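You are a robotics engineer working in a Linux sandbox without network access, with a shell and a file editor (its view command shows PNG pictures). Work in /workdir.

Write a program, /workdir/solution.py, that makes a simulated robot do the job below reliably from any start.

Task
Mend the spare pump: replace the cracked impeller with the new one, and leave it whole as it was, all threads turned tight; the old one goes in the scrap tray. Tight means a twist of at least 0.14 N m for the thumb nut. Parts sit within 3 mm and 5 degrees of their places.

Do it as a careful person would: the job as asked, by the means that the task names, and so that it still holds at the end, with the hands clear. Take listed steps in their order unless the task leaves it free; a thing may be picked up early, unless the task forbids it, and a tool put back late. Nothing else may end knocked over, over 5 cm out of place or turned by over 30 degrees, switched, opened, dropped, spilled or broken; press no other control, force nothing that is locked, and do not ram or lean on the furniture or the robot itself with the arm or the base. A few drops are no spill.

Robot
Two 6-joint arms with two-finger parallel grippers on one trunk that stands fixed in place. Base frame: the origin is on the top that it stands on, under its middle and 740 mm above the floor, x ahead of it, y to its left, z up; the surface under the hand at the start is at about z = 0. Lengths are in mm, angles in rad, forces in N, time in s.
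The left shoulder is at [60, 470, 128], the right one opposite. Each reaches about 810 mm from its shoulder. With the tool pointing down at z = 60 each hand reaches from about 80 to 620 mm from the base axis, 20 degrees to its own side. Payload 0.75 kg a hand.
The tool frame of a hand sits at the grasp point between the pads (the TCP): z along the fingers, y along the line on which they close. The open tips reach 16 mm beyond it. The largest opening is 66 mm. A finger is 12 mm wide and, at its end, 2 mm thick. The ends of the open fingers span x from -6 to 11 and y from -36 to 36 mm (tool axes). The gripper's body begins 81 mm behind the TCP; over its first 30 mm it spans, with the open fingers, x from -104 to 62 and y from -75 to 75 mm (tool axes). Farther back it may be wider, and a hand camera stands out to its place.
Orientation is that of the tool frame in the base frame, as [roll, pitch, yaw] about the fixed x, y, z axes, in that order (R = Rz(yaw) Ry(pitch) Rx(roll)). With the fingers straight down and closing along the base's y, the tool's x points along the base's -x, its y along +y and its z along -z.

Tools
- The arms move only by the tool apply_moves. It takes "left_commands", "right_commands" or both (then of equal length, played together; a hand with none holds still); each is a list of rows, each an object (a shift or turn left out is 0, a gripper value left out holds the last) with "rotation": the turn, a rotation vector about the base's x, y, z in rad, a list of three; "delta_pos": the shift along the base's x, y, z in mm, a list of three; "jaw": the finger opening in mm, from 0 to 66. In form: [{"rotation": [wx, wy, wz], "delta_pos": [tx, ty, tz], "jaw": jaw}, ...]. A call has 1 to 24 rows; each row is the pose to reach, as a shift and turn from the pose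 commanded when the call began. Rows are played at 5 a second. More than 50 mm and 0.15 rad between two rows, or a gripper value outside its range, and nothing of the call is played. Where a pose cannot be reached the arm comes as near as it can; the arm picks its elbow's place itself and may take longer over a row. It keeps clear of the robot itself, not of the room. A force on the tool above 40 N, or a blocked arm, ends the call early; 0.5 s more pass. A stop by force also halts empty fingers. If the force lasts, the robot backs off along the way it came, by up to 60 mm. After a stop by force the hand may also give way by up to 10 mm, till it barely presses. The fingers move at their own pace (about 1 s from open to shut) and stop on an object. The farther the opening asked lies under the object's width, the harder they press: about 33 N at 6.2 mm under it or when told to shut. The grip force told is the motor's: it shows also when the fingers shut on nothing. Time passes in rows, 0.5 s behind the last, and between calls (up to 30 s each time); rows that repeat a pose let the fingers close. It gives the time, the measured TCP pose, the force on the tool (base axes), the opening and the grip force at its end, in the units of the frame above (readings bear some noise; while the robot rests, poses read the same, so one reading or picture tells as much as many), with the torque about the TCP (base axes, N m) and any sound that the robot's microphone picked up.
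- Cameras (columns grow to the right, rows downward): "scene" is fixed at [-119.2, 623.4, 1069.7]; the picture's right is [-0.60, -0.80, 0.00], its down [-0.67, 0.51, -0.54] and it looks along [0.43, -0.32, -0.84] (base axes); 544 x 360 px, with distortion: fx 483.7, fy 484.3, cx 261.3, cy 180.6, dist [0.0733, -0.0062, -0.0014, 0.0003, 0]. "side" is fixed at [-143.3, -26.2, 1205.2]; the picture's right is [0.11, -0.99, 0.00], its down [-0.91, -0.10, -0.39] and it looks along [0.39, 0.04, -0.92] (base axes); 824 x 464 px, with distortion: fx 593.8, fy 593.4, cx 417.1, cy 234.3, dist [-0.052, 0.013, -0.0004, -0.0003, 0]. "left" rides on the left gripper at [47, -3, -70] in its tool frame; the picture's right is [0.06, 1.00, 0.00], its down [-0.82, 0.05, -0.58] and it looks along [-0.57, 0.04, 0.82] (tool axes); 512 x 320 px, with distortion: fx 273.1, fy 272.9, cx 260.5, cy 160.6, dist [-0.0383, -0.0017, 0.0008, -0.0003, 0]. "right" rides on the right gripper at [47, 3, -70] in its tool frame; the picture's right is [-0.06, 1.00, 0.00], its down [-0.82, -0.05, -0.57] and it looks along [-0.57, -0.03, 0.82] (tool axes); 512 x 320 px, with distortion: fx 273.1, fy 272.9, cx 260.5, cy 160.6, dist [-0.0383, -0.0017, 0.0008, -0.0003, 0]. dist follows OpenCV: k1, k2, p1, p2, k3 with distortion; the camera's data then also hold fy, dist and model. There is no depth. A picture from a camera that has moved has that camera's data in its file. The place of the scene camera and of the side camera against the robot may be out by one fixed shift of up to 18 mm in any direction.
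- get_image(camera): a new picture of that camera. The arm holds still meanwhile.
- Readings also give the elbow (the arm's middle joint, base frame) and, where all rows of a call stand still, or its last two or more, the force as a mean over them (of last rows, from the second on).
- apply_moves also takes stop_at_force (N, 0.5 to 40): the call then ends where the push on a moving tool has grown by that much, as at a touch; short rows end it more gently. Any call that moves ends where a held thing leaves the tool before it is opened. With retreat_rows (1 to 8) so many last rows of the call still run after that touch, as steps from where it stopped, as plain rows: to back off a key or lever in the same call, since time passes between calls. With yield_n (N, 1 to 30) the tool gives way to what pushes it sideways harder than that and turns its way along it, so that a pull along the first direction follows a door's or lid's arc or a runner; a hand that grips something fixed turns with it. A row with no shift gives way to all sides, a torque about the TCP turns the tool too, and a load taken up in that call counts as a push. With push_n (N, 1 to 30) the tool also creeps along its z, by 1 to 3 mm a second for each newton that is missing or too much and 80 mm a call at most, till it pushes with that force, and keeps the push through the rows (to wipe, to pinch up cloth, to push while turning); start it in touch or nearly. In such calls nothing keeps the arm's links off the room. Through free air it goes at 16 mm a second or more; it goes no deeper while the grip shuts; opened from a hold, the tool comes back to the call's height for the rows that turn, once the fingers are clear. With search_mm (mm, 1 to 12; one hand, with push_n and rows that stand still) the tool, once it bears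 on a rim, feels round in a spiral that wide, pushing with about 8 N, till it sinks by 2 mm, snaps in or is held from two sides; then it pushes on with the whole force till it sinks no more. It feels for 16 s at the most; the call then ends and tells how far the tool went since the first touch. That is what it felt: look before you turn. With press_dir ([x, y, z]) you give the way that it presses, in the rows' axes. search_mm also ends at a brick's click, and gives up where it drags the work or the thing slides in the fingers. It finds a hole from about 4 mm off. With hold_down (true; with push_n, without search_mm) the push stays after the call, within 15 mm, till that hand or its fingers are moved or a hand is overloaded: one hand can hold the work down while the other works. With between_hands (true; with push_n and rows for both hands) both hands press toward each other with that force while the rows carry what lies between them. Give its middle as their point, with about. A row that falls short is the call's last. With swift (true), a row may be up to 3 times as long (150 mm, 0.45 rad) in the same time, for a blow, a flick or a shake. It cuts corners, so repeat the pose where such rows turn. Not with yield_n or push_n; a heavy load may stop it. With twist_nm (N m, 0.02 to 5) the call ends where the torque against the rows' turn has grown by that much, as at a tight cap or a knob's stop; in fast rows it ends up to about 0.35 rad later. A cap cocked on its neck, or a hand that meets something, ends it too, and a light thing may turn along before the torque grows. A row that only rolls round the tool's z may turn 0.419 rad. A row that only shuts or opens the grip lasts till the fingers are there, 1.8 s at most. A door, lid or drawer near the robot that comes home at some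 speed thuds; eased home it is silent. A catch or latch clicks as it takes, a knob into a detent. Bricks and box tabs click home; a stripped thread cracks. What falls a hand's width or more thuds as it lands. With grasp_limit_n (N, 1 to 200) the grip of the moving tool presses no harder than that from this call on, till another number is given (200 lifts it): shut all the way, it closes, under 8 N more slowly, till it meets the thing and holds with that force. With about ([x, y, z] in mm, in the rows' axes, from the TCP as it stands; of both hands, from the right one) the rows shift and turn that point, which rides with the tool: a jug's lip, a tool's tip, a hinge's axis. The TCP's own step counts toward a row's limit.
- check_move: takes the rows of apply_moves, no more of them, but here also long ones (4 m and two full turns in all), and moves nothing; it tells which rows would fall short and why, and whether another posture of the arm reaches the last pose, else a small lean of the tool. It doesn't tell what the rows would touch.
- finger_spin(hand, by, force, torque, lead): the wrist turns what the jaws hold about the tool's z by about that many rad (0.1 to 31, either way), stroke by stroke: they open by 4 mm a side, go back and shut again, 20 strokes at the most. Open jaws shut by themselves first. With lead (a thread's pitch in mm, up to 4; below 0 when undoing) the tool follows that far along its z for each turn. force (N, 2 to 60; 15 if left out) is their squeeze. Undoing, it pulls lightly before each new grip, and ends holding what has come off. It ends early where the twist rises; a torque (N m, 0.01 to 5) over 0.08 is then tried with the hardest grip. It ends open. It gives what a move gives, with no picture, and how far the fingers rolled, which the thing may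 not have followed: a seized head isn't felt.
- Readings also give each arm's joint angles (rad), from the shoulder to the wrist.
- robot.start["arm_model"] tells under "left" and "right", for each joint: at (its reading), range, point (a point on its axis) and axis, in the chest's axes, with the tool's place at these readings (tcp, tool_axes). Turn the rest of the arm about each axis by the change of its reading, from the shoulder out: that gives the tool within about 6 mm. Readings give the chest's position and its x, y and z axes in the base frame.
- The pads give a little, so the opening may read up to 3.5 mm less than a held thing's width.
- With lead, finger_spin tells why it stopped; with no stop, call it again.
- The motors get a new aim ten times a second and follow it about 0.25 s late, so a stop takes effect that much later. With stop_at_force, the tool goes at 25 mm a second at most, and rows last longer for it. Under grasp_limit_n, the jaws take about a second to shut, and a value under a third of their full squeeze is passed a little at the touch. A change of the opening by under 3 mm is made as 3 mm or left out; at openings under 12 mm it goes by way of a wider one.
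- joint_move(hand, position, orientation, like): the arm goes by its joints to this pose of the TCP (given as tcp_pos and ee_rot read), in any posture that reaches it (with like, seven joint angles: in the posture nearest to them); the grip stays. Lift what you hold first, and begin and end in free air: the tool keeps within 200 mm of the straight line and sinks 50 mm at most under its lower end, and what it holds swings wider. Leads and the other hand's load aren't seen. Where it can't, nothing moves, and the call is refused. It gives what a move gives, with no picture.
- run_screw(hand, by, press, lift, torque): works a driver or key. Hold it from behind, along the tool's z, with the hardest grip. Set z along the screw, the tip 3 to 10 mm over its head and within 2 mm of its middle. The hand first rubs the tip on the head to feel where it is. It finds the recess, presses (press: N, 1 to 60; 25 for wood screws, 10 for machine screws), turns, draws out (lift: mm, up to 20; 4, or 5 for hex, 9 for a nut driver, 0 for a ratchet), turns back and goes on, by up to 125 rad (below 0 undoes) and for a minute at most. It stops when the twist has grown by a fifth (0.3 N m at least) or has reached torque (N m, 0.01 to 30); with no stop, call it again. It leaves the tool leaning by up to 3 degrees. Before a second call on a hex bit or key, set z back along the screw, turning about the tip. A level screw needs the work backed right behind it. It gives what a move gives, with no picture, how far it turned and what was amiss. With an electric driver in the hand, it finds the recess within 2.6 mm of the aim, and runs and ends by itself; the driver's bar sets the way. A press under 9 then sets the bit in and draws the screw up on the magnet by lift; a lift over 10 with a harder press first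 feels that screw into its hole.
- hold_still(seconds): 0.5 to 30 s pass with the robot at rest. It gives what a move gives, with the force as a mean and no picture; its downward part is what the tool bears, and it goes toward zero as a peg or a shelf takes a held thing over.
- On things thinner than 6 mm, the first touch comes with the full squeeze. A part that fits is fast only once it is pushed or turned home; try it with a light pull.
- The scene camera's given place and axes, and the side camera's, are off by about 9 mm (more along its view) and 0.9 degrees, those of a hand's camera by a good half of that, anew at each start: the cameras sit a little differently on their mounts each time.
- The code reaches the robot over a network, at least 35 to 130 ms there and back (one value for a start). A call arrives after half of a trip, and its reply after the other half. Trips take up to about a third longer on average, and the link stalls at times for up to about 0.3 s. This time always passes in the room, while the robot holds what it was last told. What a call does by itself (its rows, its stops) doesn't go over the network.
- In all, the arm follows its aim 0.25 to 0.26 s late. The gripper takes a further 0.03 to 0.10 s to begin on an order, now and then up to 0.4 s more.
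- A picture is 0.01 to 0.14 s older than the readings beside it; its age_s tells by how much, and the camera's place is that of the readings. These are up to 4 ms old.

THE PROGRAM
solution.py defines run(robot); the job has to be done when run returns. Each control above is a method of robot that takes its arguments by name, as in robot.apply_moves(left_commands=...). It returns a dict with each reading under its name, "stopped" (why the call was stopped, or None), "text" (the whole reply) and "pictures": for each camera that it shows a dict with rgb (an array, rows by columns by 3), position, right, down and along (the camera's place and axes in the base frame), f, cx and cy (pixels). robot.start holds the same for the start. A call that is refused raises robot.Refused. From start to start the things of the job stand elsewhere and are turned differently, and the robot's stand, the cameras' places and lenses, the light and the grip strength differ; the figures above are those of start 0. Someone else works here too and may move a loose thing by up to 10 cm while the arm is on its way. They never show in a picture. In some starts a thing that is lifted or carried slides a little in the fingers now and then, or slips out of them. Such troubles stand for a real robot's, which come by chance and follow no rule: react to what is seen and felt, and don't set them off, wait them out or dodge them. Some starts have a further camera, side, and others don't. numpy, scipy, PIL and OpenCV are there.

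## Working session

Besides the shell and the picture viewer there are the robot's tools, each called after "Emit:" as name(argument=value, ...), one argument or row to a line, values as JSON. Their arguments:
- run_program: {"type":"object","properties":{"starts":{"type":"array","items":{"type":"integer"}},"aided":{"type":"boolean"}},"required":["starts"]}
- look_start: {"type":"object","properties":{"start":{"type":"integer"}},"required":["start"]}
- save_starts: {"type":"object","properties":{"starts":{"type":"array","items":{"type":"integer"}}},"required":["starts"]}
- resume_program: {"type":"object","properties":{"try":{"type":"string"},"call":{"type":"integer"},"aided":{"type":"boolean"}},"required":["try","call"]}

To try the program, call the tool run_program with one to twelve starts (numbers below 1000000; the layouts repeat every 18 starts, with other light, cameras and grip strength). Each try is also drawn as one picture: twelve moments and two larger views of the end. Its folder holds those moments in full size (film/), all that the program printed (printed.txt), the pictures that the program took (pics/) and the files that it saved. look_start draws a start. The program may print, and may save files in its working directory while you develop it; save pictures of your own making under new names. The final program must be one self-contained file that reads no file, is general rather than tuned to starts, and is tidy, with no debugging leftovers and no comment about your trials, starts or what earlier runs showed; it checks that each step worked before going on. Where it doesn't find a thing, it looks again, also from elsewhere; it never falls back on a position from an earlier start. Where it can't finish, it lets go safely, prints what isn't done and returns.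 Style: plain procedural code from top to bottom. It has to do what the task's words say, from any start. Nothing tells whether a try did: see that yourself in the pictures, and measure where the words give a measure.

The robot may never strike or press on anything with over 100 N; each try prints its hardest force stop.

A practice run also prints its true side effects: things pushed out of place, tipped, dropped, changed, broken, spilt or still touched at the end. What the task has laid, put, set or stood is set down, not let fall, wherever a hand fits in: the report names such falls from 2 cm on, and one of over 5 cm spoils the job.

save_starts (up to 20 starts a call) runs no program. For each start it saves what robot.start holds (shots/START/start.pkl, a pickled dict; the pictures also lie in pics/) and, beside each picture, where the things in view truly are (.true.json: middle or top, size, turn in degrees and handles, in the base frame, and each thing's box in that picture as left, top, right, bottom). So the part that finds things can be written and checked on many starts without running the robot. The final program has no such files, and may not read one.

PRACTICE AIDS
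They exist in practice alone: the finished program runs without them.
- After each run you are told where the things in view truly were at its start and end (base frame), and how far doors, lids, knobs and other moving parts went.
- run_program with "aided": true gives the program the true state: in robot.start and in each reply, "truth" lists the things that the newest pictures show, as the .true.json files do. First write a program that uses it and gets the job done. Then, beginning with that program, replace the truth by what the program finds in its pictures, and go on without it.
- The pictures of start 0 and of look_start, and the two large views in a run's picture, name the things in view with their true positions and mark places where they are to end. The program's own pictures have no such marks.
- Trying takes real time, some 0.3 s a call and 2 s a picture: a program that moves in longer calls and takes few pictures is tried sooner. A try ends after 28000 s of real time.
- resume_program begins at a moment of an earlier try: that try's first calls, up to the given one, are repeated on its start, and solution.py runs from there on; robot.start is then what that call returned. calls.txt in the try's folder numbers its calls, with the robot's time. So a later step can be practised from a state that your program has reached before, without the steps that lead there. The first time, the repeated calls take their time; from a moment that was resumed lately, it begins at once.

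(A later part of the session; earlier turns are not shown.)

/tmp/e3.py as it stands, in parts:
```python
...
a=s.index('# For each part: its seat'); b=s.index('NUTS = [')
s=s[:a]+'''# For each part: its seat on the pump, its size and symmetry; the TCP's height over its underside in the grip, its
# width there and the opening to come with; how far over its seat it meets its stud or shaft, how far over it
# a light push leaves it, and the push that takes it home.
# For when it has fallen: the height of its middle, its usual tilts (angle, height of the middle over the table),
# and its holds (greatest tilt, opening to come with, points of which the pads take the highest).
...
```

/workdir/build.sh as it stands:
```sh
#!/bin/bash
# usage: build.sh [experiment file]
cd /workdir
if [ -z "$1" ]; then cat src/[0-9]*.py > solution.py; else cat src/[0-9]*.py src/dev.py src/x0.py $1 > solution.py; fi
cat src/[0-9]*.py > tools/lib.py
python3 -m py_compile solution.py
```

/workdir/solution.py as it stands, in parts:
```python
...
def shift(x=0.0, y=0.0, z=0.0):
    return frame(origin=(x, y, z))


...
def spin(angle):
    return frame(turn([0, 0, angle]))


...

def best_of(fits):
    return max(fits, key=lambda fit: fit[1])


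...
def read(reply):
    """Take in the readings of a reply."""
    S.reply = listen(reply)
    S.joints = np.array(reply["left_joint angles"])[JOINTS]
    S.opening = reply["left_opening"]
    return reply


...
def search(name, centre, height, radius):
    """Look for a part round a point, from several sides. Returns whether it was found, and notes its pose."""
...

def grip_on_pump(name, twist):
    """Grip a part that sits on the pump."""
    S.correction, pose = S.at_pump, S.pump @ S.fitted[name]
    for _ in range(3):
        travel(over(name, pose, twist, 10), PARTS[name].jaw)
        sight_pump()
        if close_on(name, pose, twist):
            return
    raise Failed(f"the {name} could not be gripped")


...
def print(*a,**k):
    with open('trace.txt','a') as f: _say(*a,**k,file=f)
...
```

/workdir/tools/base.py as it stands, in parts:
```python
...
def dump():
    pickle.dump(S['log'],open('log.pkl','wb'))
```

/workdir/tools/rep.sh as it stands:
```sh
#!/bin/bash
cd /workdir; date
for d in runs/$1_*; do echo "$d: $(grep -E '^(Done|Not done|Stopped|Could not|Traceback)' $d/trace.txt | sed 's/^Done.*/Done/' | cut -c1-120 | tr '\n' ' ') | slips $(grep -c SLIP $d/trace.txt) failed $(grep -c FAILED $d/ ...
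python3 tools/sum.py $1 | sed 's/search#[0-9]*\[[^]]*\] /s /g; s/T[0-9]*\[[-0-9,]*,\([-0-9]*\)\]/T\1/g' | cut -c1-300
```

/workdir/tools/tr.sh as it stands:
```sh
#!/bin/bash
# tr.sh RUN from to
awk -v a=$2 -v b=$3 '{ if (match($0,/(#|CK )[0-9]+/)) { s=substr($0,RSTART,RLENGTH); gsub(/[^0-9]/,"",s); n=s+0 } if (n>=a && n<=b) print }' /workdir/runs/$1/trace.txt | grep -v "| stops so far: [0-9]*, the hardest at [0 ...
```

Emit:
run_program(
  starts=[9000,9002,9005,9007,9008,9009,9012,9013,9014,9015,9016,9032],
)

```text
start 9000: the program ran to its end; ended at 1274 s after 835 calls; force stops 0; side effects: none; picture: runs/109_start9000/film.png
truly, at the start (base frame, mm): new impeller middle [397.0, 198.0, 11.0], turned -115.0 degrees; pump housing middle [245.0, 200.0, 117.0], turned -90.0 degrees; shaft cap middle [250.0, 200.0, 114.0], turned -90.0 degrees; thumb nut middle [298.0, 200.0, 132.0], turned -90.0 degrees; thumb nut middle [230.0, 244.0, 132.0], turned -90.0 degrees; thumb nut middle [230.0, 156.0, 132.0], turned -90.0 degrees; scrap top [259.0, 66.0, 4.0], turned 178.0 degrees; leaflet middle [554.0, 503.0, 133.0], turned -94.0 degrees
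truly, at the end (base frame, mm): new impeller middle [250.0, 200.0, 96.0], turned -90.0 degrees; pump housing middle [246.0, 200.0, 117.0], turned -89.0 degrees; shaft cap middle [250.0, 200.0, 114.0], turned -91.0 degrees; thumb nut middle [298.0, 200.0, 132.0], turned -156.0 degrees; thumb nut middle [230.0, 244.0, 132.0], turned -50.0 degrees; thumb nut middle [230.0, 156.0, 132.0], turned -58.0 degrees; cracked impeller middle [252.0, 76.0, 15.0], turned -25.0 degrees; scrap top [259.0, 66.0, 4.0], turned 178.0 degrees; leaflet middle [554.0, 503.0, 133.0], turned -94.0 degrees

start 9002: the program ran to its end; ended at 1422 s after 930 calls; force stops 0; side effects: none; picture: runs/109_start9002/film.png
truly, at the start (base frame, mm): new impeller middle [66.0, 134.0, 11.0], turned 161.0 degrees; pump housing middle [195.0, 100.0, 117.0], turned -90.0 degrees; thumb nut middle [248.0, 100.0, 132.0], turned -90.0 degrees; thumb nut middle [180.0, 144.0, 132.0], turned -90.0 degrees; thumb nut middle [180.0, 56.0, 132.0], turned -90.0 degrees; scrap top [185.0, -120.0, 4.0], turned -90.0 degrees; leaflet middle [491.0, 420.0, 133.0], turned -94.0 degrees
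truly, at the end (base frame, mm): new impeller middle [200.0, 100.0, 96.0], turned 180.0 degrees; pump housing middle [195.0, 100.0, 117.0], turned -89.0 degrees; shaft cap middle [200.0, 100.0, 114.0], turned -89.0 degrees; thumb nut middle [248.0, 100.0, 132.0], turned 172.0 degrees; thumb nut middle [180.0, 144.0, 132.0], turned 122.0 degrees; thumb nut middle [180.0, 56.0, 132.0], turned 116.0 degrees; cracked impeller middle [181.0, -96.0, 15.0], turned -90.0 degrees; scrap top [185.0, -120.0, 4.0], turned -90.0 degrees; leaflet middle [491.0, 420.0, 133.0], turned -94.0 degrees

start 9005: the program ran to its end; ended at 1342 s after 869 calls; force stops 0; side effects: none; picture: runs/109_start9005/film.png
truly, at the start (base frame, mm): new impeller middle [82.0, 283.0, 11.0], turned -67.0 degrees; pump housing middle [145.0, 150.0, 117.0], turned -90.0 degrees; thumb nut middle [198.0, 150.0, 132.0], turned -90.0 degrees; thumb nut middle [130.0, 194.0, 132.0], turned -90.0 degrees; thumb nut middle [130.0, 106.0, 132.0], turned -90.0 degrees; scrap top [289.0, 147.0, 4.0], turned -80.0 degrees; leaflet middle [392.0, 472.0, 133.0], turned -71.0 degrees; scrap tray middle [289.0, 147.0, 14.0], turned -80.0 degrees
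truly, at the end (base frame, mm): new impeller middle [150.0, 150.0, 96.0], turned -90.0 degrees; pump housing middle [145.0, 150.0, 117.0], turned -89.0 degrees; shaft cap middle [150.0, 150.0, 114.0], turned -89.0 degrees; thumb nut middle [198.0, 150.0, 132.0], turned 160.0 degrees; thumb nut middle [130.0, 194.0, 132.0], turned -157.0 degrees; thumb nut middle [130.0, 106.0, 132.0], turned 110.0 degrees; cracked impeller middle [280.0, 156.0, 15.0], turned -68.0 degrees; scrap top [289.0, 147.0, 4.0], turned -80.0 degrees; leaflet middle [392.0, 472.0, 133.0], turned -71.0 degrees; scrap tray middle [289.0, 147.0, 14.0], turned -80.0 degrees

start 9007: the program ran to its end; ended at 1294 s after 864 calls; force stops 0; side effects: none; picture: runs/109_start9007/film.png
truly, at the start (base frame, mm): new impeller middle [65.0, 297.0, 11.0], turned -132.0 degrees; pump housing middle [245.0, 150.0, 117.0], turned -90.0 degrees; shaft cap middle [250.0, 150.0, 114.0], turned -90.0 degrees; thumb nut middle [298.0, 150.0, 132.0], turned -90.0 degrees; thumb nut middle [230.0, 194.0, 132.0], turned -90.0 degrees; thumb nut middle [230.0, 106.0, 132.0], turned -90.0 degrees; scrap top [235.0, -70.0, 4.0], turned -90.0 degrees; leaflet middle [502.0, 441.0, 133.0], turned -82.0 degrees
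truly, at the end (base frame, mm): new impeller middle [250.0, 150.0, 96.0], turned -91.0 degrees; pump housing middle [246.0, 151.0, 117.0], turned -90.0 degrees; shaft cap middle [250.0, 150.0, 114.0], turned -116.0 degrees; thumb nut middle [298.0, 150.0, 132.0], turned -141.0 degrees; thumb nut middle [230.0, 194.0, 132.0], turned 78.0 degrees; thumb nut middle [230.0, 106.0, 132.0], turned 15.0 degrees; cracked impeller middle [226.0, -46.0, 15.0], turned -85.0 degrees; scrap top [235.0, -70.0, 4.0], turned -90.0 degrees; leaflet middle [502.0, 441.0, 133.0], turned -82.0 degrees

start 9008: the program ran to its end; ended at 1478 s after 965 calls; force stops 0; side effects: none; picture: runs/109_start9008/film.png
truly, at the start (base frame, mm): new impeller middle [225.0, 276.0, 11.0], turned 4.0 degrees; pump housing middle [195.0, 100.0, 117.0], turned -90.0 degrees; thumb nut middle [248.0, 100.0, 132.0], turned -90.0 degrees; thumb nut middle [180.0, 144.0, 132.0], turned -90.0 degrees; thumb nut middle [180.0, 56.0, 132.0], turned -90.0 degrees; scrap top [185.0, -120.0, 4.0], turned -90.0 degrees; leaflet middle [397.0, 334.0, 133.0], turned -90.0 degrees
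truly, at the end (base frame, mm): new impeller middle [200.0, 100.0, 96.0], turned -90.0 degrees; pump housing middle [195.0, 101.0, 117.0], turned -90.0 degrees; shaft cap middle [200.0, 100.0, 114.0], turned -88.0 degrees; thumb nut middle [248.0, 100.0, 132.0], turned -66.0 degrees; thumb nut middle [180.0, 144.0, 132.0], turned -81.0 degrees; thumb nut middle [180.0, 56.0, 132.0], turned 45.0 degrees; cracked impeller middle [179.0, -99.0, 15.0], turned -90.0 degrees; scrap top [185.0, -120.0, 4.0], turned -90.0 degrees; leaflet middle [397.0, 334.0, 133.0], turned -90.0 degrees

start 9009: the program ran to its end; ended at 1418 s after 927 calls; force stops 0; side effects: none; picture: runs/109_start9009/film.png
truly, at the start (base frame, mm): new impeller middle [345.0, 28.0, 11.0], turned 47.0 degrees; pump housing middle [195.0, 50.0, 117.0], turned -90.0 degrees; thumb nut middle [248.0, 50.0, 132.0], turned -90.0 degrees; thumb nut middle [180.0, 94.0, 132.0], turned -90.0 degrees; thumb nut middle [180.0, 6.0, 132.0], turned -90.0 degrees; scrap top [185.0, -170.0, 4.0], turned -90.0 degrees; scrap tray middle [185.0, -170.0, 14.0], turned -90.0 degrees; leaflet middle [419.0, 428.0, 133.0], turned -82.0 degrees
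truly, at the end (base frame, mm): new impeller middle [200.0, 50.0, 96.0], turned 90.0 degrees; pump housing middle [196.0, 50.0, 117.0], turned -90.0 degrees; shaft cap middle [200.0, 50.0, 114.0], turned -90.0 degrees; thumb nut middle [248.0, 50.0, 132.0], turned -44.0 degrees; thumb nut middle [180.0, 94.0, 132.0], turned 26.0 degrees; thumb nut middle [180.0, 6.0, 132.0], turned -23.0 degrees; cracked impeller middle [177.0, -154.0, 15.0], turned -93.0 degrees; scrap top [185.0, -170.0, 4.0], turned -90.0 degrees; leaflet middle [419.0, 428.0, 133.0], turned -82.0 degrees

start 9012: the program ran to its end; ended at 1325 s after 877 calls; force stops 0; side effects: none; picture: runs/109_start9012/film.png
truly, at the start (base frame, mm): new impeller middle [155.0, 324.0, 11.0], turned 166.0 degrees; pump housing middle [145.0, 150.0, 117.0], turned -90.0 degrees; thumb nut middle [198.0, 150.0, 132.0], turned -90.0 degrees; thumb nut middle [130.0, 194.0, 132.0], turned -90.0 degrees; thumb nut middle [130.0, 106.0, 132.0], turned -90.0 degrees; scrap top [135.0, -70.0, 4.0], turned -90.0 degrees; leaflet middle [418.0, 410.0, 133.0], turned -81.0 degrees
truly, at the end (base frame, mm): new impeller middle [150.0, 150.0, 96.0], turned -180.0 degrees; pump housing middle [145.0, 151.0, 117.0], turned -90.0 degrees; shaft cap middle [150.0, 150.0, 114.0], turned -88.0 degrees; thumb nut middle [198.0, 150.0, 132.0], turned -162.0 degrees; thumb nut middle [130.0, 194.0, 132.0], turned 24.0 degrees; thumb nut middle [130.0, 106.0, 132.0], turned 120.0 degrees; cracked impeller middle [127.0, -41.0, 15.0], turned -69.0 degrees; scrap top [135.0, -70.0, 4.0], turned -90.0 degrees; leaflet middle [418.0, 410.0, 133.0], turned -81.0 degrees

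start 9013: the program ran to its end; ended at 1457 s after 900 calls; force stops 0; side effects: none; picture: runs/109_start9013/film.png
truly, at the start (base frame, mm): new impeller middle [10.0, 244.0, 11.0], turned 152.0 degrees; pump housing middle [145.0, 150.0, 117.0], turned -90.0 degrees; thumb nut middle [198.0, 150.0, 132.0], turned -90.0 degrees; thumb nut middle [130.0, 194.0, 132.0], turned -90.0 degrees; thumb nut middle [130.0, 106.0, 132.0], turned -90.0 degrees; scrap top [135.0, -70.0, 4.0], turned -90.0 degrees; leaflet middle [387.0, 385.0, 133.0], turned -77.0 degrees
truly, at the end (base frame, mm): new impeller middle [150.0, 150.0, 96.0], turned -90.0 degrees; pump housing middle [145.0, 151.0, 117.0], turned -90.0 degrees; shaft cap middle [150.0, 150.0, 114.0], turned -92.0 degrees; thumb nut middle [198.0, 150.0, 132.0], turned 30.0 degrees; thumb nut middle [130.0, 194.0, 132.0], turned 121.0 degrees; thumb nut middle [130.0, 106.0, 132.0], turned -160.0 degrees; cracked impeller middle [127.0, -43.0, 15.0], turned -69.0 degrees; scrap top [135.0, -70.0, 4.0], turned -90.0 degrees; leaflet middle [387.0, 385.0, 133.0], turned -77.0 degrees

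start 9014: the program ran to its end; ended at 1492 s after 997 calls; force stops 0; side effects: none; picture: runs/109_start9014/film.png
truly, at the start (base frame, mm): new impeller middle [305.0, 16.0, 11.0], turned -29.0 degrees; pump housing middle [145.0, 50.0, 117.0], turned -90.0 degrees; thumb nut middle [198.0, 50.0, 132.0], turned -90.0 degrees; thumb nut middle [130.0, 94.0, 132.0], turned -90.0 degrees; thumb nut middle [130.0, 6.0, 132.0], turned -90.0 degrees; scrap top [135.0, -170.0, 4.0], turned -90.0 degrees; leaflet middle [390.0, 364.0, 133.0], turned -96.0 degrees; scrap tray middle [135.0, -170.0, 14.0], turned -90.0 degrees
truly, at the end (base frame, mm): new impeller middle [150.0, 50.0, 96.0], turned -1.0 degrees; pump housing middle [145.0, 51.0, 117.0], turned -90.0 degrees; thumb nut middle [198.0, 50.0, 132.0], turned -146.0 degrees; thumb nut middle [130.0, 94.0, 132.0], turned 121.0 degrees; thumb nut middle [130.0, 6.0, 132.0], turned -154.0 degrees; cracked impeller middle [132.0, -153.0, 15.0], turned -70.0 degrees; scrap top [135.0, -170.0, 4.0], turned -90.0 degrees; leaflet middle [390.0, 364.0, 133.0], turned -96.0 degrees

start 9015: the program ran to its end; ended at 1289 s after 840 calls; force stops 0; side effects: none; picture: runs/109_start9015/film.png
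truly, at the start (base frame, mm): new impeller middle [181.0, 302.0, 11.0], turned -145.0 degrees; pump housing middle [145.0, 150.0, 117.0], turned -90.0 degrees; thumb nut middle [198.0, 150.0, 132.0], turned -90.0 degrees; thumb nut middle [130.0, 194.0, 132.0], turned -90.0 degrees; thumb nut middle [130.0, 106.0, 132.0], turned -90.0 degrees; scrap top [135.0, -70.0, 4.0], turned -90.0 degrees; leaflet middle [417.0, 418.0, 133.0], turned -93.0 degrees
truly, at the end (base frame, mm): new impeller middle [150.0, 150.0, 96.0], turned -180.0 degrees; pump housing middle [146.0, 150.0, 117.0], turned -90.0 degrees; shaft cap middle [150.0, 150.0, 114.0], turned -91.0 degrees; thumb nut middle [198.0, 150.0, 132.0], turned -152.0 degrees; thumb nut middle [130.0, 194.0, 132.0], turned -61.0 degrees; thumb nut middle [130.0, 106.0, 132.0], turned 21.0 degrees; cracked impeller middle [128.0, -52.0, 15.0], turned -69.0 degrees; scrap top [135.0, -70.0, 4.0], turned -90.0 degrees; leaflet middle [417.0, 418.0, 133.0], turned -93.0 degrees

start 9016: the program ran to its end; ended at 1418 s after 919 calls; force stops 0; side effects: none; picture: runs/109_start9016/film.png
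truly, at the start (base frame, mm): new impeller middle [122.0, 274.0, 11.0], turned -85.0 degrees; pump housing middle [145.0, 0.0, 117.0], turned -90.0 degrees; thumb nut middle [198.0, 0.0, 132.0], turned -90.0 degrees; thumb nut middle [130.0, 44.0, 132.0], turned -90.0 degrees; thumb nut middle [130.0, -44.0, 132.0], turned -90.0 degrees; scrap top [135.0, -220.0, 4.0], turned -90.0 degrees; scrap tray middle [135.0, -220.0, 14.0], turned -90.0 degrees; leaflet middle [433.0, 344.0, 133.0], turned -98.0 degrees
truly, at the end (base frame, mm): new impeller middle [150.0, 0.0, 96.0], turned -90.0 degrees; pump housing middle [146.0, 0.0, 117.0], turned -89.0 degrees; thumb nut middle [198.0, 0.0, 132.0], turned -144.0 degrees; thumb nut middle [130.0, 44.0, 132.0], turned 84.0 degrees; thumb nut middle [130.0, -44.0, 132.0], turned -13.0 degrees; cracked impeller middle [129.0, -207.0, 15.0], turned -73.0 degrees; scrap top [135.0, -221.0, 4.0], turned -90.0 degrees; leaflet middle [433.0, 344.0, 133.0], turned -98.0 degrees; scrap tray middle [135.0, -221.0, 14.0], turned -90.0 degrees

start 9032: the program ran to its end; ended at 1402 s after 917 calls; force stops 0; side effects: none; picture: runs/109_start9032/film.png
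truly, at the start (base frame, mm): new impeller middle [305.0, 16.0, 11.0], turned -29.0 degrees; pump housing middle [145.0, 50.0, 117.0], turned -90.0 degrees; shaft cap middle [150.0, 50.0, 114.0], turned -90.0 degrees; thumb nut middle [198.0, 50.0, 132.0], turned -90.0 degrees; thumb nut middle [130.0, 94.0, 132.0], turned -90.0 degrees; thumb nut middle [130.0, 6.0, 132.0], turned -90.0 degrees; scrap top [135.0, -170.0, 4.0], turned -90.0 degrees; leaflet middle [390.0, 364.0, 133.0], turned -96.0 degrees; scrap tray middle [135.0, -170.0, 14.0], turned -90.0 degrees
truly, at the end (base frame, mm): new impeller middle [150.0, 50.0, 96.0], turned -1.0 degrees; pump housing middle [146.0, 50.0, 117.0], turned -89.0 degrees; shaft cap middle [150.0, 50.0, 114.0], turned -99.0 degrees; thumb nut middle [198.0, 50.0, 132.0], turned -141.0 degrees; thumb nut middle [130.0, 94.0, 132.0], turned 148.0 degrees; thumb nut middle [130.0, 6.0, 132.0], turned 175.0 degrees; cracked impeller middle [130.0, -156.0, 15.0], turned -70.0 degrees; scrap top [135.0, -171.0, 4.0], turned -90.0 degrees; leaflet middle [390.0, 364.0, 133.0], turned -96.0 degrees
```

```bash
cd /workdir && tools/rep.sh 109 | cut -c1-200; diff -rq src /tmp/src_109; grep -h "tighten" -A0 runs/109_*/trace.txt | wc -l
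```

```text
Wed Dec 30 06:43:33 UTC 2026
runs/109_start9000: Done  | slips 0 failed 0 | pop snap  
runs/109_start9002: Done  | slips 0 failed 0 | pop snap 
runs/109_start9005: Done  | slips 0 failed 0 | pop snap 
runs/109_start9007: Done  | slips 0 failed 0 | pop snap 
runs/109_start9008: Done  | slips 0 failed 0 | pop snap  
runs/109_start9009: Done  | slips 0 failed 0 | pop snap 
runs/109_start9012: Done  | slips 0 failed 0 | pop snap 
runs/109_start9013: Done  | slips 0 failed 0 | pop snap 
runs/109_start9014: Done  | slips 0 failed 0 | pop snap 
runs/109_start9015: Done  | slips 0 failed 0 | pop snap 
runs/109_start9016: Done  | slips 0 failed 0 | pop snap 
runs/109_start9032: Done  | slips 0 failed 0 | pop snap 
109_start9000 r0.3 s r-0.1 r0.1 s T23 r0.5 T27 r0.3 s T25 r0.5 DONE
109_start9002 r0.4 r0.2 r0.1 s T31 r0.5 T24 r0.5 s T29 r0.4 DONE
109_start9005 r0.1 r-0.2 r0.0 T25 r0.6 s T26 r0.3 s T27 r0.4 DONE
109_start9007 s r0.1 r-0.1 r-0.0 s T24 r0.4 s T23 r0.3 s T21 r0.5 DONE
109_start9008 r0.3 s r-0.1 r0.0 T25 r0.3 s T28 r0.6 put_right768 s T3 T25 r0.6 DONE
109_start9009 r0.1 r-0.2 r0.1 T25 r0.7 s T24 r0.5 s T27 r0.7 DONE
109_start9012 r0.2 r-0.2 r0.2 s T23 r0.6 s T25 r0.4 T26 r0.6 DONE
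109_start9013 r0.3 r-0.1 WIDE WIDE WIDE r-0.2 T25 r0.2 T30 r0.2 s T26 r0.2 DONE
109_start9014 s r0.3 r-0.1 r-0.0 T0 T28 r-0.0 s T5 T27 r0.6 T5 T24 r-0.3 DONE
109_start9015 s r0.2 r-0.0 r0.2 s T26 r0.3 s T28 r0.3 T26 r0.6 DONE
109_start9016 s r0.2 r-0.3 r0.1 T24 r0.5 T2 T26 r0.2 T11 T26 r-0.1 DONE
109_start9032 s r0.1 r-0.2 r0.1 s T27 r0.6 s T27 r0.3 s T4 T25 r0.3 DONE
85
```

```bash
cd /workdir && tools/tr.sh 109_start9013 440 510 150 | grep -v "roll("; echo; tools/tr.sh 109_start9008 758 800 150 | grep -v "roll("; grep -A4 "park third" runs/109_start9008/trace.txt | cut -c1-150;  grep -A4 "park housing" runs/109_start9013/trace.txt | cut -c1-150
```

```text
 #442 fit_resting housing share 0.10 [313.87 36.15 -0.11] moved [2.32 2.61 0. ] tilt 0 yaw 15.8
 #448 fit_resting housing share 0.25 [332.23 43.08 -0.01] moved [20.72 9.55 0. ] tilt 0 yaw 115.1
 #455 hinted_places yellow [[368.0, 4.0]]
 likely housing []
 likely housing []
 likely housing []
 #463 fit_resting housing share 0.92 [334.76 -28.19 -4.73] moved [-0.06 1.62 0. ] tilt 1 yaw 15.9
 #463 fit_resting housing share 0.81 [336.23 -31.42 -4.69] moved [ 1.3 -1.55 0. ] tilt 1 yaw 15.8
 #463 fit_resting housing share 0.90 [336.8 -28.96 -4.74] moved [1.84 0.85 0. ] tilt 2 yaw 15.7
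 #468 fit_resting housing share 0.46 [335.27 -30.38 -4.59] moved [ 0.49 -2.08 0. ] tilt 1 yaw 15.7
 #475 fit_resting housing share 0.88 [337.21 -30.78 -0.13] moved [ 2.61 -2.14 0. ] tilt 0 yaw 15.8
 #480 fit_resting housing share 0.86 [335.06 -29.83 -0.79] moved [-2.13 0.91 0. ] tilt 0 yaw 15.8
 #485 t819 line_up() hand [ 204.96 -162.4 91.36] lean [ 0.12 -0.45] yaw-130.2 F [2.8, -6.0, 1.0] Tz 0.04 jaw 38.1 lead [3.4 0.3 0.5]
 #486 t821 lower_to(62.21,) 1.0 hand [ 204.16 -161.09 61.23] lean [-0.05 -0.15] yaw-130.5 F [5.4, -11.0, 0.7] Tz -0.01 jaw 38.1 lead [ 4. -0.9 2.9]
 #487 t822 grasp() 1.0 hand [ 204.91 -160.78 62.37] lean [ 0.21 -0.14] yaw-130.5 F [2.9, -5.1, 0.0] Tz 0.01 jaw 22.4 lead [ 3.3 -1.2 1.8]
 #494 fit_grip housing share 0.81 [-1.16 0.05 63.06] tilt [-0.49 0.08] yaw 33.6
 #497 t838 line_up(63, 0.4) hand [ 1.48 1.06 202.27] lean [-0.53 -0.12] yaw-149.0 F [0.5, -2.1, 1.0] Tz 0.0 jaw 22.4 lead [ 2.3 -0.5 -0.7]
 #498 fit_grip housing share 0.82 [-1.14 0.05 63.08] tilt [-0.53 0.07] yaw 33.6
 #503 t847 line_up(63, 0.4) hand [ 1.34 1.26 203.27] lean [-0.32 -0.24] yaw-148.8 F [1.0, -3.2, 2.0] Tz 0.05 jaw 22.4 lead [ 2.4 -0.7 -0.7]

 #759 pump fit 0.88 [ 0.25 -0.21 -0.02] [ 0.1 0.86 -0.58]
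 #759 on_seat second nut rise 0.6293882065428988 shares [0.88 0.99 0.99 0.97 0.36]
CK 759 == screw_on third nut 
 #765 fit_resting third nut share 1.10 [ 79.98 256.56 5.09] moved [-9.28 -4.07 0. ] tilt 50 yaw -75.2
 #768 fit_resting third nut share 1.01 [ 80.26 256.99 5.11] moved [0.28 0.45 0. ] tilt 50 yaw -75.4
CK 768 == put_right third nut 
 #768 way_to_shift [25. -0.81 -0.39 0.49 0.49]
 #775 fit_resting third nut share 1.09 [ 79.97 256.76 5.18] moved [-0.44 -0.1 0. ] tilt 50 yaw -76.6
 #776 t1202 line_up(10, 1.0) hand [-145.52 135.49 43.98] lean [15. 16.36] yaw-132.8 F [0.1, -1.1, 3.4] Tz 0.05 jaw 36.0 lead [ 1.1 -3.1 -2. ]
 #790 t1222 feel_down(0.1,) 1.0 hand [-21.63 181.15 22.34] lean [-18.52 -19.18] yaw-134.2 F [0.7, 1.1, 8.1] Tz -0.1 jaw 19.6 lead [-0.6 -3.9 -3. ]
 #798 fit_resting third nut share 1.12 [185.15 289.03 -0. ] moved [2.53 4.2 0. ] tilt 0 yaw 45.1
CK 202 == park third nut
   #212 t402 feel_down(0.0,) 0.1 hand [-124.07  151.45   22.92] lean [ 0.   -1.49] yaw71.2 F [0.0, -0.1, 9.1] Tz -0.04 jaw 19.6 lead [  0.9  -1.1 -10.
   #216 fit_resting third nut share 0.14 [ 77.59 250.68  -0.  ] moved [-5.94 -3.72  0.  ] tilt 0 yaw 72.0
CK 216 == pull_off housing 
   #218 t409 roll(1.82,)  hand [-126.55  149.36  184.72] lean [0.59 0.81] yaw-32.2 F [-0.8, 2.8, -2.6] Tz 0.03 jaw 30.4 lead [ 3.1 -4.5 -4.8]
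CK 227 == park housing
   #234 t450 feel_down(0.0,) -1.1 hand [ 179.82 -100.22   60.62] lean [-0.6   0.18] yaw-8.4 F [1.0, -0.9, 7.2] Tz 0.0 jaw 22.7 lead [ 1.1 -4.3 -1.8]
   #238 fit_resting housing share 0.87 [312.11  34.93  -0.68] moved [-0.12  1.53  0.  ] tilt 0 yaw 14.5
CK 238 == pull_off cap 
   #244 pump fit 0.91 [0.13 0.04 0.  ] [-0.12  0.29 -0.29]
```

```bash
cd /workdir && ./build.sh && python3 - <<'EOF'
import ast,re
src=open('solution.py').read(); t=ast.parse(src)
defs={n.name:n.lineno for n in t.body if isinstance(n,ast.FunctionDef)}
used=set()
for n in t.body:
    names={x.id for x in ast.walk(n) if isinstance(x,ast.Name) and isinstance(x.ctx,ast.Load)}
    used|=names
    if isinstance(n,ast.FunctionDef):
        local={a.arg for x in ast.walk(n) if isinstance(x,ast.arguments) for a in x.args}|{x.id for x in ast.walk(n) if isinstance(x,ast.Name) and isinstance(x.ctx,ast.Store)}
        f=[m for m in names-local if m in defs and defs[m]>n.lineno]
        if f: print(n.name,'->',f)
print('unused',[d for d in defs if d not in used])
print(len(src.splitlines()))
for i,l in enumerate(src.splitlines(),1):
    if re.search(r'\b(try\b(?!:)|tries|trial|earlier|debug|truth|open\(|pickle)',l,re.I): print(i,l)
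EOF
```

```text
line_up -> ['joint_step']
look -> ['aim_view']
find_pump -> ['make_finger_view']
posts -> ['middle_of']
free_spot -> ['level_at']
level_at -> ['in_tray']
twists_for -> ['sweep']
scrap -> ['pull_off']
push_on -> ['find_again']
screw_on -> ['find_again']
unused ['run']
1895
569     Each try ends with the same short way down, so the joints' friction always pulls the same way
768         trials = [shift(*(place + sight / norm(sight) * along)) @ spin(yaw)
771                            reaches=(10, 6, 3)) for pose in trials]
772         for pose, _ in sorted(rough, key=lambda trial: -trial[1])[:4]:
1163     item, others, trials = PARTS[name], placed(pump_shape(), S.pump), []
1171             trials.append((found, showing(view, name, found, share)))
1172     return best_of(trials)
1243     # Try many poses there, keep the best, and vary them by less and less.
1314     fits = sorted((fit_resting(view, name, poses, 6) for view in views), key=lambda trial: -trial[1])
```

```bash
cd /workdir && cp solution.py /tmp/before.py && python3 - <<'EOF'
import re,glob,ast
files=sorted(glob.glob('src/[0-9]*.py')); text={f:open(f).read() for f in files}
def cut(name):
    for f,s in text.items():
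        for n in ast.parse(s).body:
            if isinstance(n,ast.FunctionDef) and n.name==name:
                L=s.split('\n'); body='\n'.join(L[n.lineno-1:n.end_lineno])
                if body+'\n\n\n' in s: text[f]=s.replace(body+'\n\n\n','',1)
                else: text[f]=s.replace('\n\n'+body+'\n','',1)
                return body
    raise KeyError(name)
def before(names,target):
    body=''.join(cut(n)+'\n\n\n' for n in names)
    for f,s in text.items():
        if '\ndef %s('%target in s: text[f]=s.replace('\ndef %s('%target,'\n'+body+'def %s('%target,1); return
    raise KeyError(target)
before(['joint_step'],'line_up'); before(['aim_view'],'look'); before(['make_finger_view'],'find_pump')
before(['middle_of','in_tray','level_at'],'posts'); before(['seat_of','sweep'],'over')
before(['find_again'],'grip_on_pump'); before(['scrap'],'let_go')
def rep(a,b):
    n=sum(s.count(a) for s in text.values()); assert n==1,(a,n)
    for f in text: text[f]=text[f].replace(a,b)
rep("Each try ends with the same short way down","Each approach ends with the same short way down")
rep("        trials = [shift(*(place + sight / norm(sight) * along)) @ spin(yaw)\n                  for along","        poses = [shift(*(place + sight / norm(sight) * along)) @ spin(yaw)\n                 for along")
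rep("for pose in trials]","for pose in poses]")
rep("sorted(rough, key=lambda trial: -trial[1])","sorted(rough, key=lambda fit: -fit[1])")
rep("item, others, trials =","item, others, fits =");rep("trials.append((found","fits.append((found");rep("best_of(trials)","best_of(fits)")
rep("key=lambda trial: -trial[1])","key=lambda fit: -fit[1])")
rep("# Try many poses there,","# Scatter many poses there,")
for f,s in text.items(): open(f,'w').write(s)
EOF
./build.sh && python3 - <<'EOF'
import ast
def fs(p): return {n.name:ast.dump(n) for n in ast.parse(open(p).read()).body if isinstance(n,ast.FunctionDef)}
a,b=fs('/tmp/before.py'),fs('/workdir/solution.py'); print(set(a)^set(b),[k for k in a if a[k]!=b[k]])
src=open('/workdir/solution.py').read(); t=ast.parse(src)
defs={n.name:n.lineno for n in t.body if isinstance(n,ast.FunctionDef)}
for n in t.body:
    if isinstance(n,ast.FunctionDef):
        names={x.id for x in ast.walk(n) if isinstance(x,ast.Name) and isinstance(x.ctx,ast.Load)}
        local={a.arg for x in ast.walk(n) if isinstance(x,ast.arguments) for a in x.args}|{x.id for x in ast.walk(n) if isinstance(x,ast.Name) and isinstance(x.ctx,ast.Store)}
        f=[m for m in names-local if m in defs and defs[m]>n.lineno]
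        if f: print(n.name,'->',f)
print('\n\n\n\n' in src, max(map(len,src.splitlines())), len(src.splitlines()))
EOF
grep -n -B3 -A3 "^# -----" solution.py | grep -v "^--$" | cut -c1-90 | grep "def \|# ---"; grep -n "print(" solution.py; rm -rf /tmp/src_110; cp -r src /tmp/src_110; cp solution.py /tmp/final_110.py
```

```text
set() ['line_up', 'recognise_pump', 'fit_resting', 'search']
True 120 1895
52:# ---------------------------------------------------------------- geometry
54-def frame(rotation=np.eye(3), origin=(0, 0, 0)):
102:# ---------------------------------------------------------------- pictures
146:# ---------------------------------------------------------------- fitting shapes to p
300:# ---------------------------------------------------------------- the shapes of the t
302-def stud_pose(index, height=0.0):
406:# ---------------------------------------------------------------- the arm
408-def arm(joints):
653:# ---------------------------------------------------------------- calibration
655-def calibrate_mount(views, stated):
864:# ---------------------------------------------------------------- the table
1042:# ---------------------------------------------------------------- handling a part
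1044-def travel(goal, jaw=None):
1149:# ---------------------------------------------------------------- parts on the table
1151-def tilt_of(pose):
1498:# ---------------------------------------------------------------- parts on the pump
1500-def on_seat(name):
1771:# ---------------------------------------------------------------- the job
1773-def take_off(name):
1884:                print(f"Could not {text}: {trouble}.")
1888:        print(f"Stopped: {trouble}.")
1893:            print(f"The hand could not get clear: {trouble}.")
1894:    print(f"Not done: {'; '.join(undone)}." if undone else
```

```bash
cd /workdir && python3 - <<'EOF'
import glob,re
s=open('solution.py').read()
for m in re.finditer(r'\n\n\n\n',s): print(repr(s[m.start()-40:m.end()+50]))
EOF
head -c 60 src/70_steps.py | od -c | head -3; tail -c 20 src/60_table.py | od -c
```

```text
'/ 16).tolist()} for k in range(1, 17)]))\n\n\n\n# ------------------------------------------------'
0000000  \n  \n   #       -   -   -   -   -   -   -   -   -   -   -   -
0000020   -   -   -   -   -   -   -   -   -   -   -   -   -   -   -   -
*
0000000       C   E   L   L   )       <       2   4   ,       0   .   5
0000020   5   )   ]  \n
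0000024
```

```bash
cd /workdir && sed -i '1d' src/60_table.py && ./build.sh && python3 -c "
s=open('/workdir/solution.py').read(); print('\n\n\n\n' in s, 'DEV' in s, len(s.splitlines()))" && sed -n 858,868p solution.py | cut -c1-80; rm -rf /tmp/src_110; cp -r src /tmp/src_110; cp solution.py /tmp/final_110.py; md5sum solution.py
```

```text
False False 1894
    away = np.array([260, -470, 325]) - start["right_tcp_pos"]
    if away[1] < -50:
        read(robot.apply_moves(right_commands=[{"delta_pos": (away * k / 16).tol


# ---------------------------------------------------------------- the table

TWISTS = np.linspace(-2.7, 2.7, 13)
CELL = 4.0
TABLE = np.stack(np.meshgrid(np.arange(-120, 640, CELL), np.arange(-400, 720, CE

b866edde98d0e34a9f9eab246b7a74e8  solution.py
```

Emit:
run_program(
  starts=[20001,20002,20004,20008,20009,20012,20014,20015,20016,20017,20023,20028],
)

```text
start 20001: the program ran to its end; ended at 1271 s after 854 calls; force stops 0; side effects: none; picture: runs/110_start20001/film.png
truly, at the start (base frame, mm): new impeller middle [369.0, 162.0, 11.0], turned -120.0 degrees; pump housing middle [245.0, 200.0, 117.0], turned -90.0 degrees; thumb nut middle [298.0, 200.0, 132.0], turned -90.0 degrees; thumb nut middle [230.0, 244.0, 132.0], turned -90.0 degrees; thumb nut middle [230.0, 156.0, 132.0], turned -90.0 degrees; scrap top [235.0, -20.0, 4.0], turned -90.0 degrees; leaflet middle [471.0, 595.0, 133.0], turned -92.0 degrees
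truly, at the end (base frame, mm): new impeller middle [250.0, 200.0, 96.0], turned -91.0 degrees; pump housing middle [245.0, 200.0, 117.0], turned -90.0 degrees; shaft cap middle [250.0, 200.0, 114.0], turned -11.0 degrees; thumb nut middle [298.0, 200.0, 132.0], turned -158.0 degrees; thumb nut middle [230.0, 244.0, 132.0], turned 20.0 degrees; thumb nut middle [230.0, 156.0, 132.0], turned 117.0 degrees; cracked impeller middle [232.0, -4.0, 15.0], turned -58.0 degrees; scrap top [235.0, -20.0, 4.0], turned -90.0 degrees; leaflet middle [471.0, 595.0, 133.0], turned -92.0 degrees
Done: the new impeller is in, the pump is closed and tight, and the old impeller is in the tray.

start 20002: the program ran to its end; ended at 1279 s after 868 calls; force stops 0; side effects: none; picture: runs/110_start20002/film.png
truly, at the start (base frame, mm): new impeller middle [284.0, 312.0, 11.0], turned 168.0 degrees; pump housing middle [245.0, 150.0, 117.0], turned -90.0 degrees; thumb nut middle [298.0, 150.0, 132.0], turned -90.0 degrees; thumb nut middle [230.0, 194.0, 132.0], turned -90.0 degrees; thumb nut middle [230.0, 106.0, 132.0], turned -90.0 degrees; scrap top [235.0, -70.0, 4.0], turned -90.0 degrees; leaflet middle [548.0, 417.0, 133.0], turned -88.0 degrees
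truly, at the end (base frame, mm): new impeller middle [250.0, 150.0, 96.0], turned -179.0 degrees; pump housing middle [245.0, 151.0, 117.0], turned -90.0 degrees; shaft cap middle [250.0, 150.0, 114.0], turned 38.0 degrees; thumb nut middle [298.0, 150.0, 132.0], turned -159.0 degrees; thumb nut middle [230.0, 194.0, 132.0], turned -146.0 degrees; thumb nut middle [230.0, 106.0, 132.0], turned 127.0 degrees; cracked impeller middle [230.0, -52.0, 15.0], turned -84.0 degrees; scrap top [235.0, -70.0, 4.0], turned -90.0 degrees; leaflet middle [548.0, 417.0, 133.0], turned -88.0 degrees
Done: the new impeller is in, the pump is closed and tight, and the old impeller is in the tray.

start 20004: the program ran to its end; ended at 1322 s after 872 calls; force stops 0; side effects: none; picture: runs/110_start20004/film.png
truly, at the start (base frame, mm): new impeller middle [318.0, 285.0, 11.0], turned -131.0 degrees; pump housing middle [195.0, 100.0, 117.0], turned -90.0 degrees; shaft cap middle [200.0, 100.0, 114.0], turned -90.0 degrees; thumb nut middle [248.0, 100.0, 132.0], turned -90.0 degrees; thumb nut middle [180.0, 144.0, 132.0], turned -90.0 degrees; thumb nut middle [180.0, 56.0, 132.0], turned -90.0 degrees; scrap top [185.0, -120.0, 4.0], turned -90.0 degrees; leaflet middle [508.0, 426.0, 133.0], turned -87.0 degrees
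truly, at the end (base frame, mm): new impeller middle [200.0, 100.0, 96.0], turned -180.0 degrees; pump housing middle [195.0, 101.0, 117.0], turned -90.0 degrees; shaft cap middle [200.0, 100.0, 114.0], turned -87.0 degrees; thumb nut middle [248.0, 100.0, 132.0], turned -155.0 degrees; thumb nut middle [180.0, 144.0, 132.0], turned 27.0 degrees; thumb nut middle [180.0, 56.0, 132.0], turned 101.0 degrees; cracked impeller middle [178.0, -91.0, 15.0], turned -91.0 degrees; scrap top [185.0, -120.0, 4.0], turned -90.0 degrees; leaflet middle [508.0, 426.0, 133.0], turned -87.0 degrees
Done: the new impeller is in, the pump is closed and tight, and the old impeller is in the tray.

start 20008: the program ran to its end; ended at 1407 s after 904 calls; force stops 0; side effects: none; picture: runs/110_start20008/film.png
truly, at the start (base frame, mm): new impeller middle [315.0, 383.0, 11.0], turned -133.0 degrees; pump housing middle [245.0, 150.0, 117.0], turned -90.0 degrees; thumb nut middle [298.0, 150.0, 132.0], turned -90.0 degrees; thumb nut middle [230.0, 194.0, 132.0], turned -90.0 degrees; thumb nut middle [230.0, 106.0, 132.0], turned -90.0 degrees; scrap top [235.0, -70.0, 4.0], turned -90.0 degrees; leaflet middle [542.0, 437.0, 133.0], turned -83.0 degrees
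truly, at the end (base frame, mm): new impeller middle [250.0, 150.0, 96.0], turned 180.0 degrees; pump housing middle [245.0, 151.0, 117.0], turned -90.0 degrees; thumb nut middle [298.0, 150.0, 132.0], turned 124.0 degrees; thumb nut middle [230.0, 194.0, 132.0], turned 20.0 degrees; thumb nut middle [230.0, 106.0, 132.0], turned 19.0 degrees; cracked impeller middle [229.0, -50.0, 15.0], turned -58.0 degrees; scrap top [235.0, -70.0, 4.0], turned -90.0 degrees; leaflet middle [542.0, 437.0, 133.0], turned -83.0 degrees
Done: the new impeller is in, the pump is closed and tight, and the old impeller is in the tray.

start 20009: the program ran to its end; ended at 1330 s after 894 calls; force stops 0; side effects: none; picture: runs/110_start20009/film.png
truly, at the start (base frame, mm): new impeller middle [270.0, 343.0, 11.0], turned -110.0 degrees; pump housing middle [245.0, 200.0, 117.0], turned -90.0 degrees; thumb nut middle [298.0, 200.0, 132.0], turned -90.0 degrees; thumb nut middle [230.0, 244.0, 132.0], turned -90.0 degrees; thumb nut middle [230.0, 156.0, 132.0], turned -90.0 degrees; cracked impeller middle [250.0, 200.0, 96.0], turned -90.0 degrees; scrap top [235.0, -20.0, 4.0], turned -90.0 degrees; leaflet middle [528.0, 390.0, 133.0], turned -98.0 degrees
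truly, at the end (base frame, mm): new impeller middle [250.0, 200.0, 96.0], turned -90.0 degrees; pump housing middle [245.0, 200.0, 117.0], turned -89.0 degrees; shaft cap middle [250.0, 200.0, 114.0], turned -86.0 degrees; thumb nut middle [298.0, 200.0, 132.0], turned 31.0 degrees; thumb nut middle [230.0, 244.0, 132.0], turned 15.0 degrees; thumb nut middle [230.0, 156.0, 132.0], turned 134.0 degrees; cracked impeller middle [228.0, -4.0, 15.0], turned -57.0 degrees; scrap top [235.0, -20.0, 4.0], turned -90.0 degrees; leaflet middle [528.0, 390.0, 133.0], turned -98.0 degrees
Done: the new impeller is in, the pump is closed and tight, and the old impeller is in the tray.

start 20012: the program ran to its end; ended at 1457 s after 931 calls; force stops 0; side effects: none; picture: runs/110_start20012/film.png
truly, at the start (base frame, mm): new impeller middle [305.0, 16.0, 11.0], turned -29.0 degrees; pump housing middle [145.0, 50.0, 117.0], turned -90.0 degrees; shaft cap middle [150.0, 50.0, 114.0], turned -90.0 degrees; thumb nut middle [198.0, 50.0, 132.0], turned -90.0 degrees; thumb nut middle [130.0, 94.0, 132.0], turned -90.0 degrees; thumb nut middle [130.0, 6.0, 132.0], turned -90.0 degrees; scrap top [135.0, -170.0, 4.0], turned -90.0 degrees; leaflet middle [390.0, 364.0, 133.0], turned -96.0 degrees; scrap tray middle [135.0, -170.0, 14.0], turned -90.0 degrees
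truly, at the end (base frame, mm): new impeller middle [150.0, 50.0, 96.0], turned -1.0 degrees; pump housing middle [146.0, 50.0, 117.0], turned -89.0 degrees; shaft cap middle [150.0, 50.0, 114.0], turned -97.0 degrees; thumb nut middle [198.0, 50.0, 132.0], turned -166.0 degrees; thumb nut middle [130.0, 94.0, 132.0], turned 142.0 degrees; thumb nut middle [130.0, 6.0, 132.0], turned -160.0 degrees; cracked impeller middle [129.0, -153.0, 15.0], turned -70.0 degrees; scrap top [135.0, -170.0, 4.0], turned -90.0 degrees; leaflet middle [390.0, 364.0, 133.0], turned -96.0 degrees
Done: the new impeller is in, the pump is closed and tight, and the old impeller is in the tray.

start 20014: the program ran to its end; ended at 1518 s after 1018 calls; force stops 0; side effects: none; picture: runs/110_start20014/film.png
truly, at the start (base frame, mm): new impeller middle [122.0, 274.0, 11.0], turned -85.0 degrees; pump housing middle [145.0, 0.0, 117.0], turned -90.0 degrees; thumb nut middle [198.0, 0.0, 132.0], turned -90.0 degrees; thumb nut middle [130.0, 44.0, 132.0], turned -90.0 degrees; thumb nut middle [130.0, -44.0, 132.0], turned -90.0 degrees; scrap top [135.0, -220.0, 4.0], turned -90.0 degrees; leaflet middle [433.0, 344.0, 133.0], turned -98.0 degrees; scrap tray middle [135.0, -220.0, 14.0], turned -90.0 degrees
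truly, at the end (base frame, mm): new impeller middle [150.0, 0.0, 96.0], turned -90.0 degrees; pump housing middle [146.0, 0.0, 117.0], turned -90.0 degrees; shaft cap middle [150.0, 0.0, 114.0], turned -91.0 degrees; thumb nut middle [198.0, 0.0, 132.0], turned 7.0 degrees; thumb nut middle [130.0, 44.0, 132.0], turned 112.0 degrees; thumb nut middle [130.0, -44.0, 132.0], turned 11.0 degrees; cracked impeller middle [133.0, -213.0, 15.0], turned -71.0 degrees; scrap top [135.0, -222.0, 4.0], turned -90.0 degrees; leaflet middle [433.0, 344.0, 133.0], turned -98.0 degrees; scrap tray middle [135.0, -222.0, 14.0], turned -90.0 degrees
Done: the new impeller is in, the pump is closed and tight, and the old impeller is in the tray.

start 20015: the program ran to its end; ended at 1425 s after 898 calls; force stops 0; side effects: none; picture: runs/110_start20015/film.png
truly, at the start (base frame, mm): new impeller middle [153.0, 279.0, 11.0], turned -108.0 degrees; pump housing middle [145.0, 150.0, 117.0], turned -90.0 degrees; thumb nut middle [198.0, 150.0, 132.0], turned -90.0 degrees; thumb nut middle [130.0, 194.0, 132.0], turned -90.0 degrees; thumb nut middle [130.0, 106.0, 132.0], turned -90.0 degrees; scrap top [135.0, -70.0, 4.0], turned -90.0 degrees; leaflet middle [385.0, 322.0, 133.0], turned -95.0 degrees
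truly, at the end (base frame, mm): new impeller middle [150.0, 150.0, 96.0], turned -180.0 degrees; pump housing middle [146.0, 150.0, 117.0], turned -90.0 degrees; thumb nut middle [198.0, 150.0, 132.0], turned -141.0 degrees; thumb nut middle [130.0, 194.0, 132.0], turned 35.0 degrees; thumb nut middle [130.0, 106.0, 132.0], turned -170.0 degrees; cracked impeller middle [127.0, -54.0, 15.0], turned -69.0 degrees; scrap top [135.0, -70.0, 4.0], turned -90.0 degrees; leaflet middle [385.0, 322.0, 133.0], turned -95.0 degrees
Done: the new impeller is in, the pump is closed and tight, and the old impeller is in the tray.

start 20016: the program ran to its end; ended at 1431 s after 959 calls; force stops 0; side effects: none; picture: runs/110_start20016/film.png
truly, at the start (base frame, mm): new impeller middle [397.0, 198.0, 11.0], turned -115.0 degrees; pump housing middle [245.0, 200.0, 117.0], turned -90.0 degrees; thumb nut middle [298.0, 200.0, 132.0], turned -90.0 degrees; thumb nut middle [230.0, 244.0, 132.0], turned -90.0 degrees; thumb nut middle [230.0, 156.0, 132.0], turned -90.0 degrees; scrap top [259.0, 66.0, 4.0], turned 178.0 degrees; leaflet middle [554.0, 503.0, 133.0], turned -94.0 degrees
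truly, at the end (base frame, mm): new impeller middle [250.0, 200.0, 96.0], turned -90.0 degrees; pump housing middle [245.0, 201.0, 117.0], turned -90.0 degrees; shaft cap middle [250.0, 200.0, 114.0], turned 12.0 degrees; thumb nut middle [298.0, 200.0, 132.0], turned -152.0 degrees; thumb nut middle [230.0, 244.0, 132.0], turned -104.0 degrees; thumb nut middle [230.0, 156.0, 132.0], turned -158.0 degrees; cracked impeller middle [248.0, 70.0, 15.0], turned -26.0 degrees; scrap top [259.0, 66.0, 4.0], turned 178.0 degrees; leaflet middle [554.0, 503.0, 133.0], turned -94.0 degrees
Done: the new impeller is in, the pump is closed and tight, and the old impeller is in the tray.

start 20017: the program ran to its end; ended at 1344 s after 864 calls; force stops 0; side effects: none; picture: runs/110_start20017/film.png
truly, at the start (base frame, mm): new impeller middle [278.0, 148.0, 11.0], turned 79.0 degrees; pump housing middle [145.0, 150.0, 117.0], turned -90.0 degrees; shaft cap middle [150.0, 150.0, 114.0], turned -90.0 degrees; thumb nut middle [198.0, 150.0, 132.0], turned -90.0 degrees; thumb nut middle [130.0, 194.0, 132.0], turned -90.0 degrees; thumb nut middle [130.0, 106.0, 132.0], turned -90.0 degrees; scrap top [135.0, -70.0, 4.0], turned -90.0 degrees; leaflet middle [316.0, 569.0, 133.0], turned -93.0 degrees
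truly, at the end (base frame, mm): new impeller middle [150.0, 150.0, 96.0], turned 90.0 degrees; pump housing middle [146.0, 150.0, 117.0], turned -90.0 degrees; shaft cap middle [150.0, 150.0, 114.0], turned -168.0 degrees; thumb nut middle [198.0, 150.0, 132.0], turned -148.0 degrees; thumb nut middle [130.0, 194.0, 132.0], turned -61.0 degrees; thumb nut middle [130.0, 106.0, 132.0], turned 20.0 degrees; cracked impeller middle [131.0, -45.0, 15.0], turned -68.0 degrees; scrap top [135.0, -70.0, 4.0], turned -90.0 degrees; leaflet middle [316.0, 569.0, 133.0], turned -93.0 degrees
Done: the new impeller is in, the pump is closed and tight, and the old impeller is in the tray.

start 20023: the program ran to its end; ended at 1416 s after 895 calls; force stops 0; side effects: none; picture: runs/110_start20023/film.png
truly, at the start (base frame, mm): new impeller middle [65.0, 297.0, 11.0], turned -132.0 degrees; pump housing middle [245.0, 150.0, 117.0], turned -90.0 degrees; thumb nut middle [298.0, 150.0, 132.0], turned -90.0 degrees; thumb nut middle [230.0, 194.0, 132.0], turned -90.0 degrees; thumb nut middle [230.0, 106.0, 132.0], turned -90.0 degrees; scrap top [235.0, -70.0, 4.0], turned -90.0 degrees; leaflet middle [502.0, 441.0, 133.0], turned -82.0 degrees
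truly, at the end (base frame, mm): new impeller middle [250.0, 150.0, 96.0], turned -90.0 degrees; pump housing middle [246.0, 150.0, 117.0], turned -90.0 degrees; shaft cap middle [250.0, 150.0, 114.0], turned -115.0 degrees; thumb nut middle [298.0, 150.0, 132.0], turned -157.0 degrees; thumb nut middle [230.0, 194.0, 132.0], turned 29.0 degrees; thumb nut middle [230.0, 106.0, 132.0], turned 13.0 degrees; cracked impeller middle [227.0, -44.0, 15.0], turned -85.0 degrees; scrap top [235.0, -70.0, 4.0], turned -90.0 degrees; leaflet middle [502.0, 441.0, 133.0], turned -82.0 degrees
Done: the new impeller is in, the pump is closed and tight, and the old impeller is in the tray.

start 20028: the program ran to its end; ended at 1700 s after 1106 calls; force stops 0; side effects: none; picture: runs/110_start20028/film.png
truly, at the start (base frame, mm): new impeller middle [155.0, 324.0, 11.0], turned 166.0 degrees; pump housing middle [145.0, 150.0, 117.0], turned -90.0 degrees; thumb nut middle [198.0, 150.0, 132.0], turned -90.0 degrees; thumb nut middle [130.0, 194.0, 132.0], turned -90.0 degrees; thumb nut middle [130.0, 106.0, 132.0], turned -90.0 degrees; scrap top [135.0, -70.0, 4.0], turned -90.0 degrees; leaflet middle [418.0, 410.0, 133.0], turned -81.0 degrees
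truly, at the end (base frame, mm): new impeller middle [150.0, 150.0, 96.0], turned -180.0 degrees; pump housing middle [145.0, 151.0, 117.0], turned -90.0 degrees; shaft cap middle [150.0, 150.0, 114.0], turned -91.0 degrees; thumb nut middle [198.0, 150.0, 132.0], turned -138.0 degrees; thumb nut middle [130.0, 194.0, 132.0], turned 84.0 degrees; thumb nut middle [130.0, 106.0, 132.0], turned -159.0 degrees; cracked impeller middle [132.0, -52.0, 15.0], turned -94.0 degrees; scrap top [135.0, -70.0, 4.0], turned -90.0 degrees; leaflet middle [418.0, 410.0, 133.0], turned -81.0 degrees
Done: the new impeller is in, the pump is closed and tight, and the old impeller is in the tray.
```

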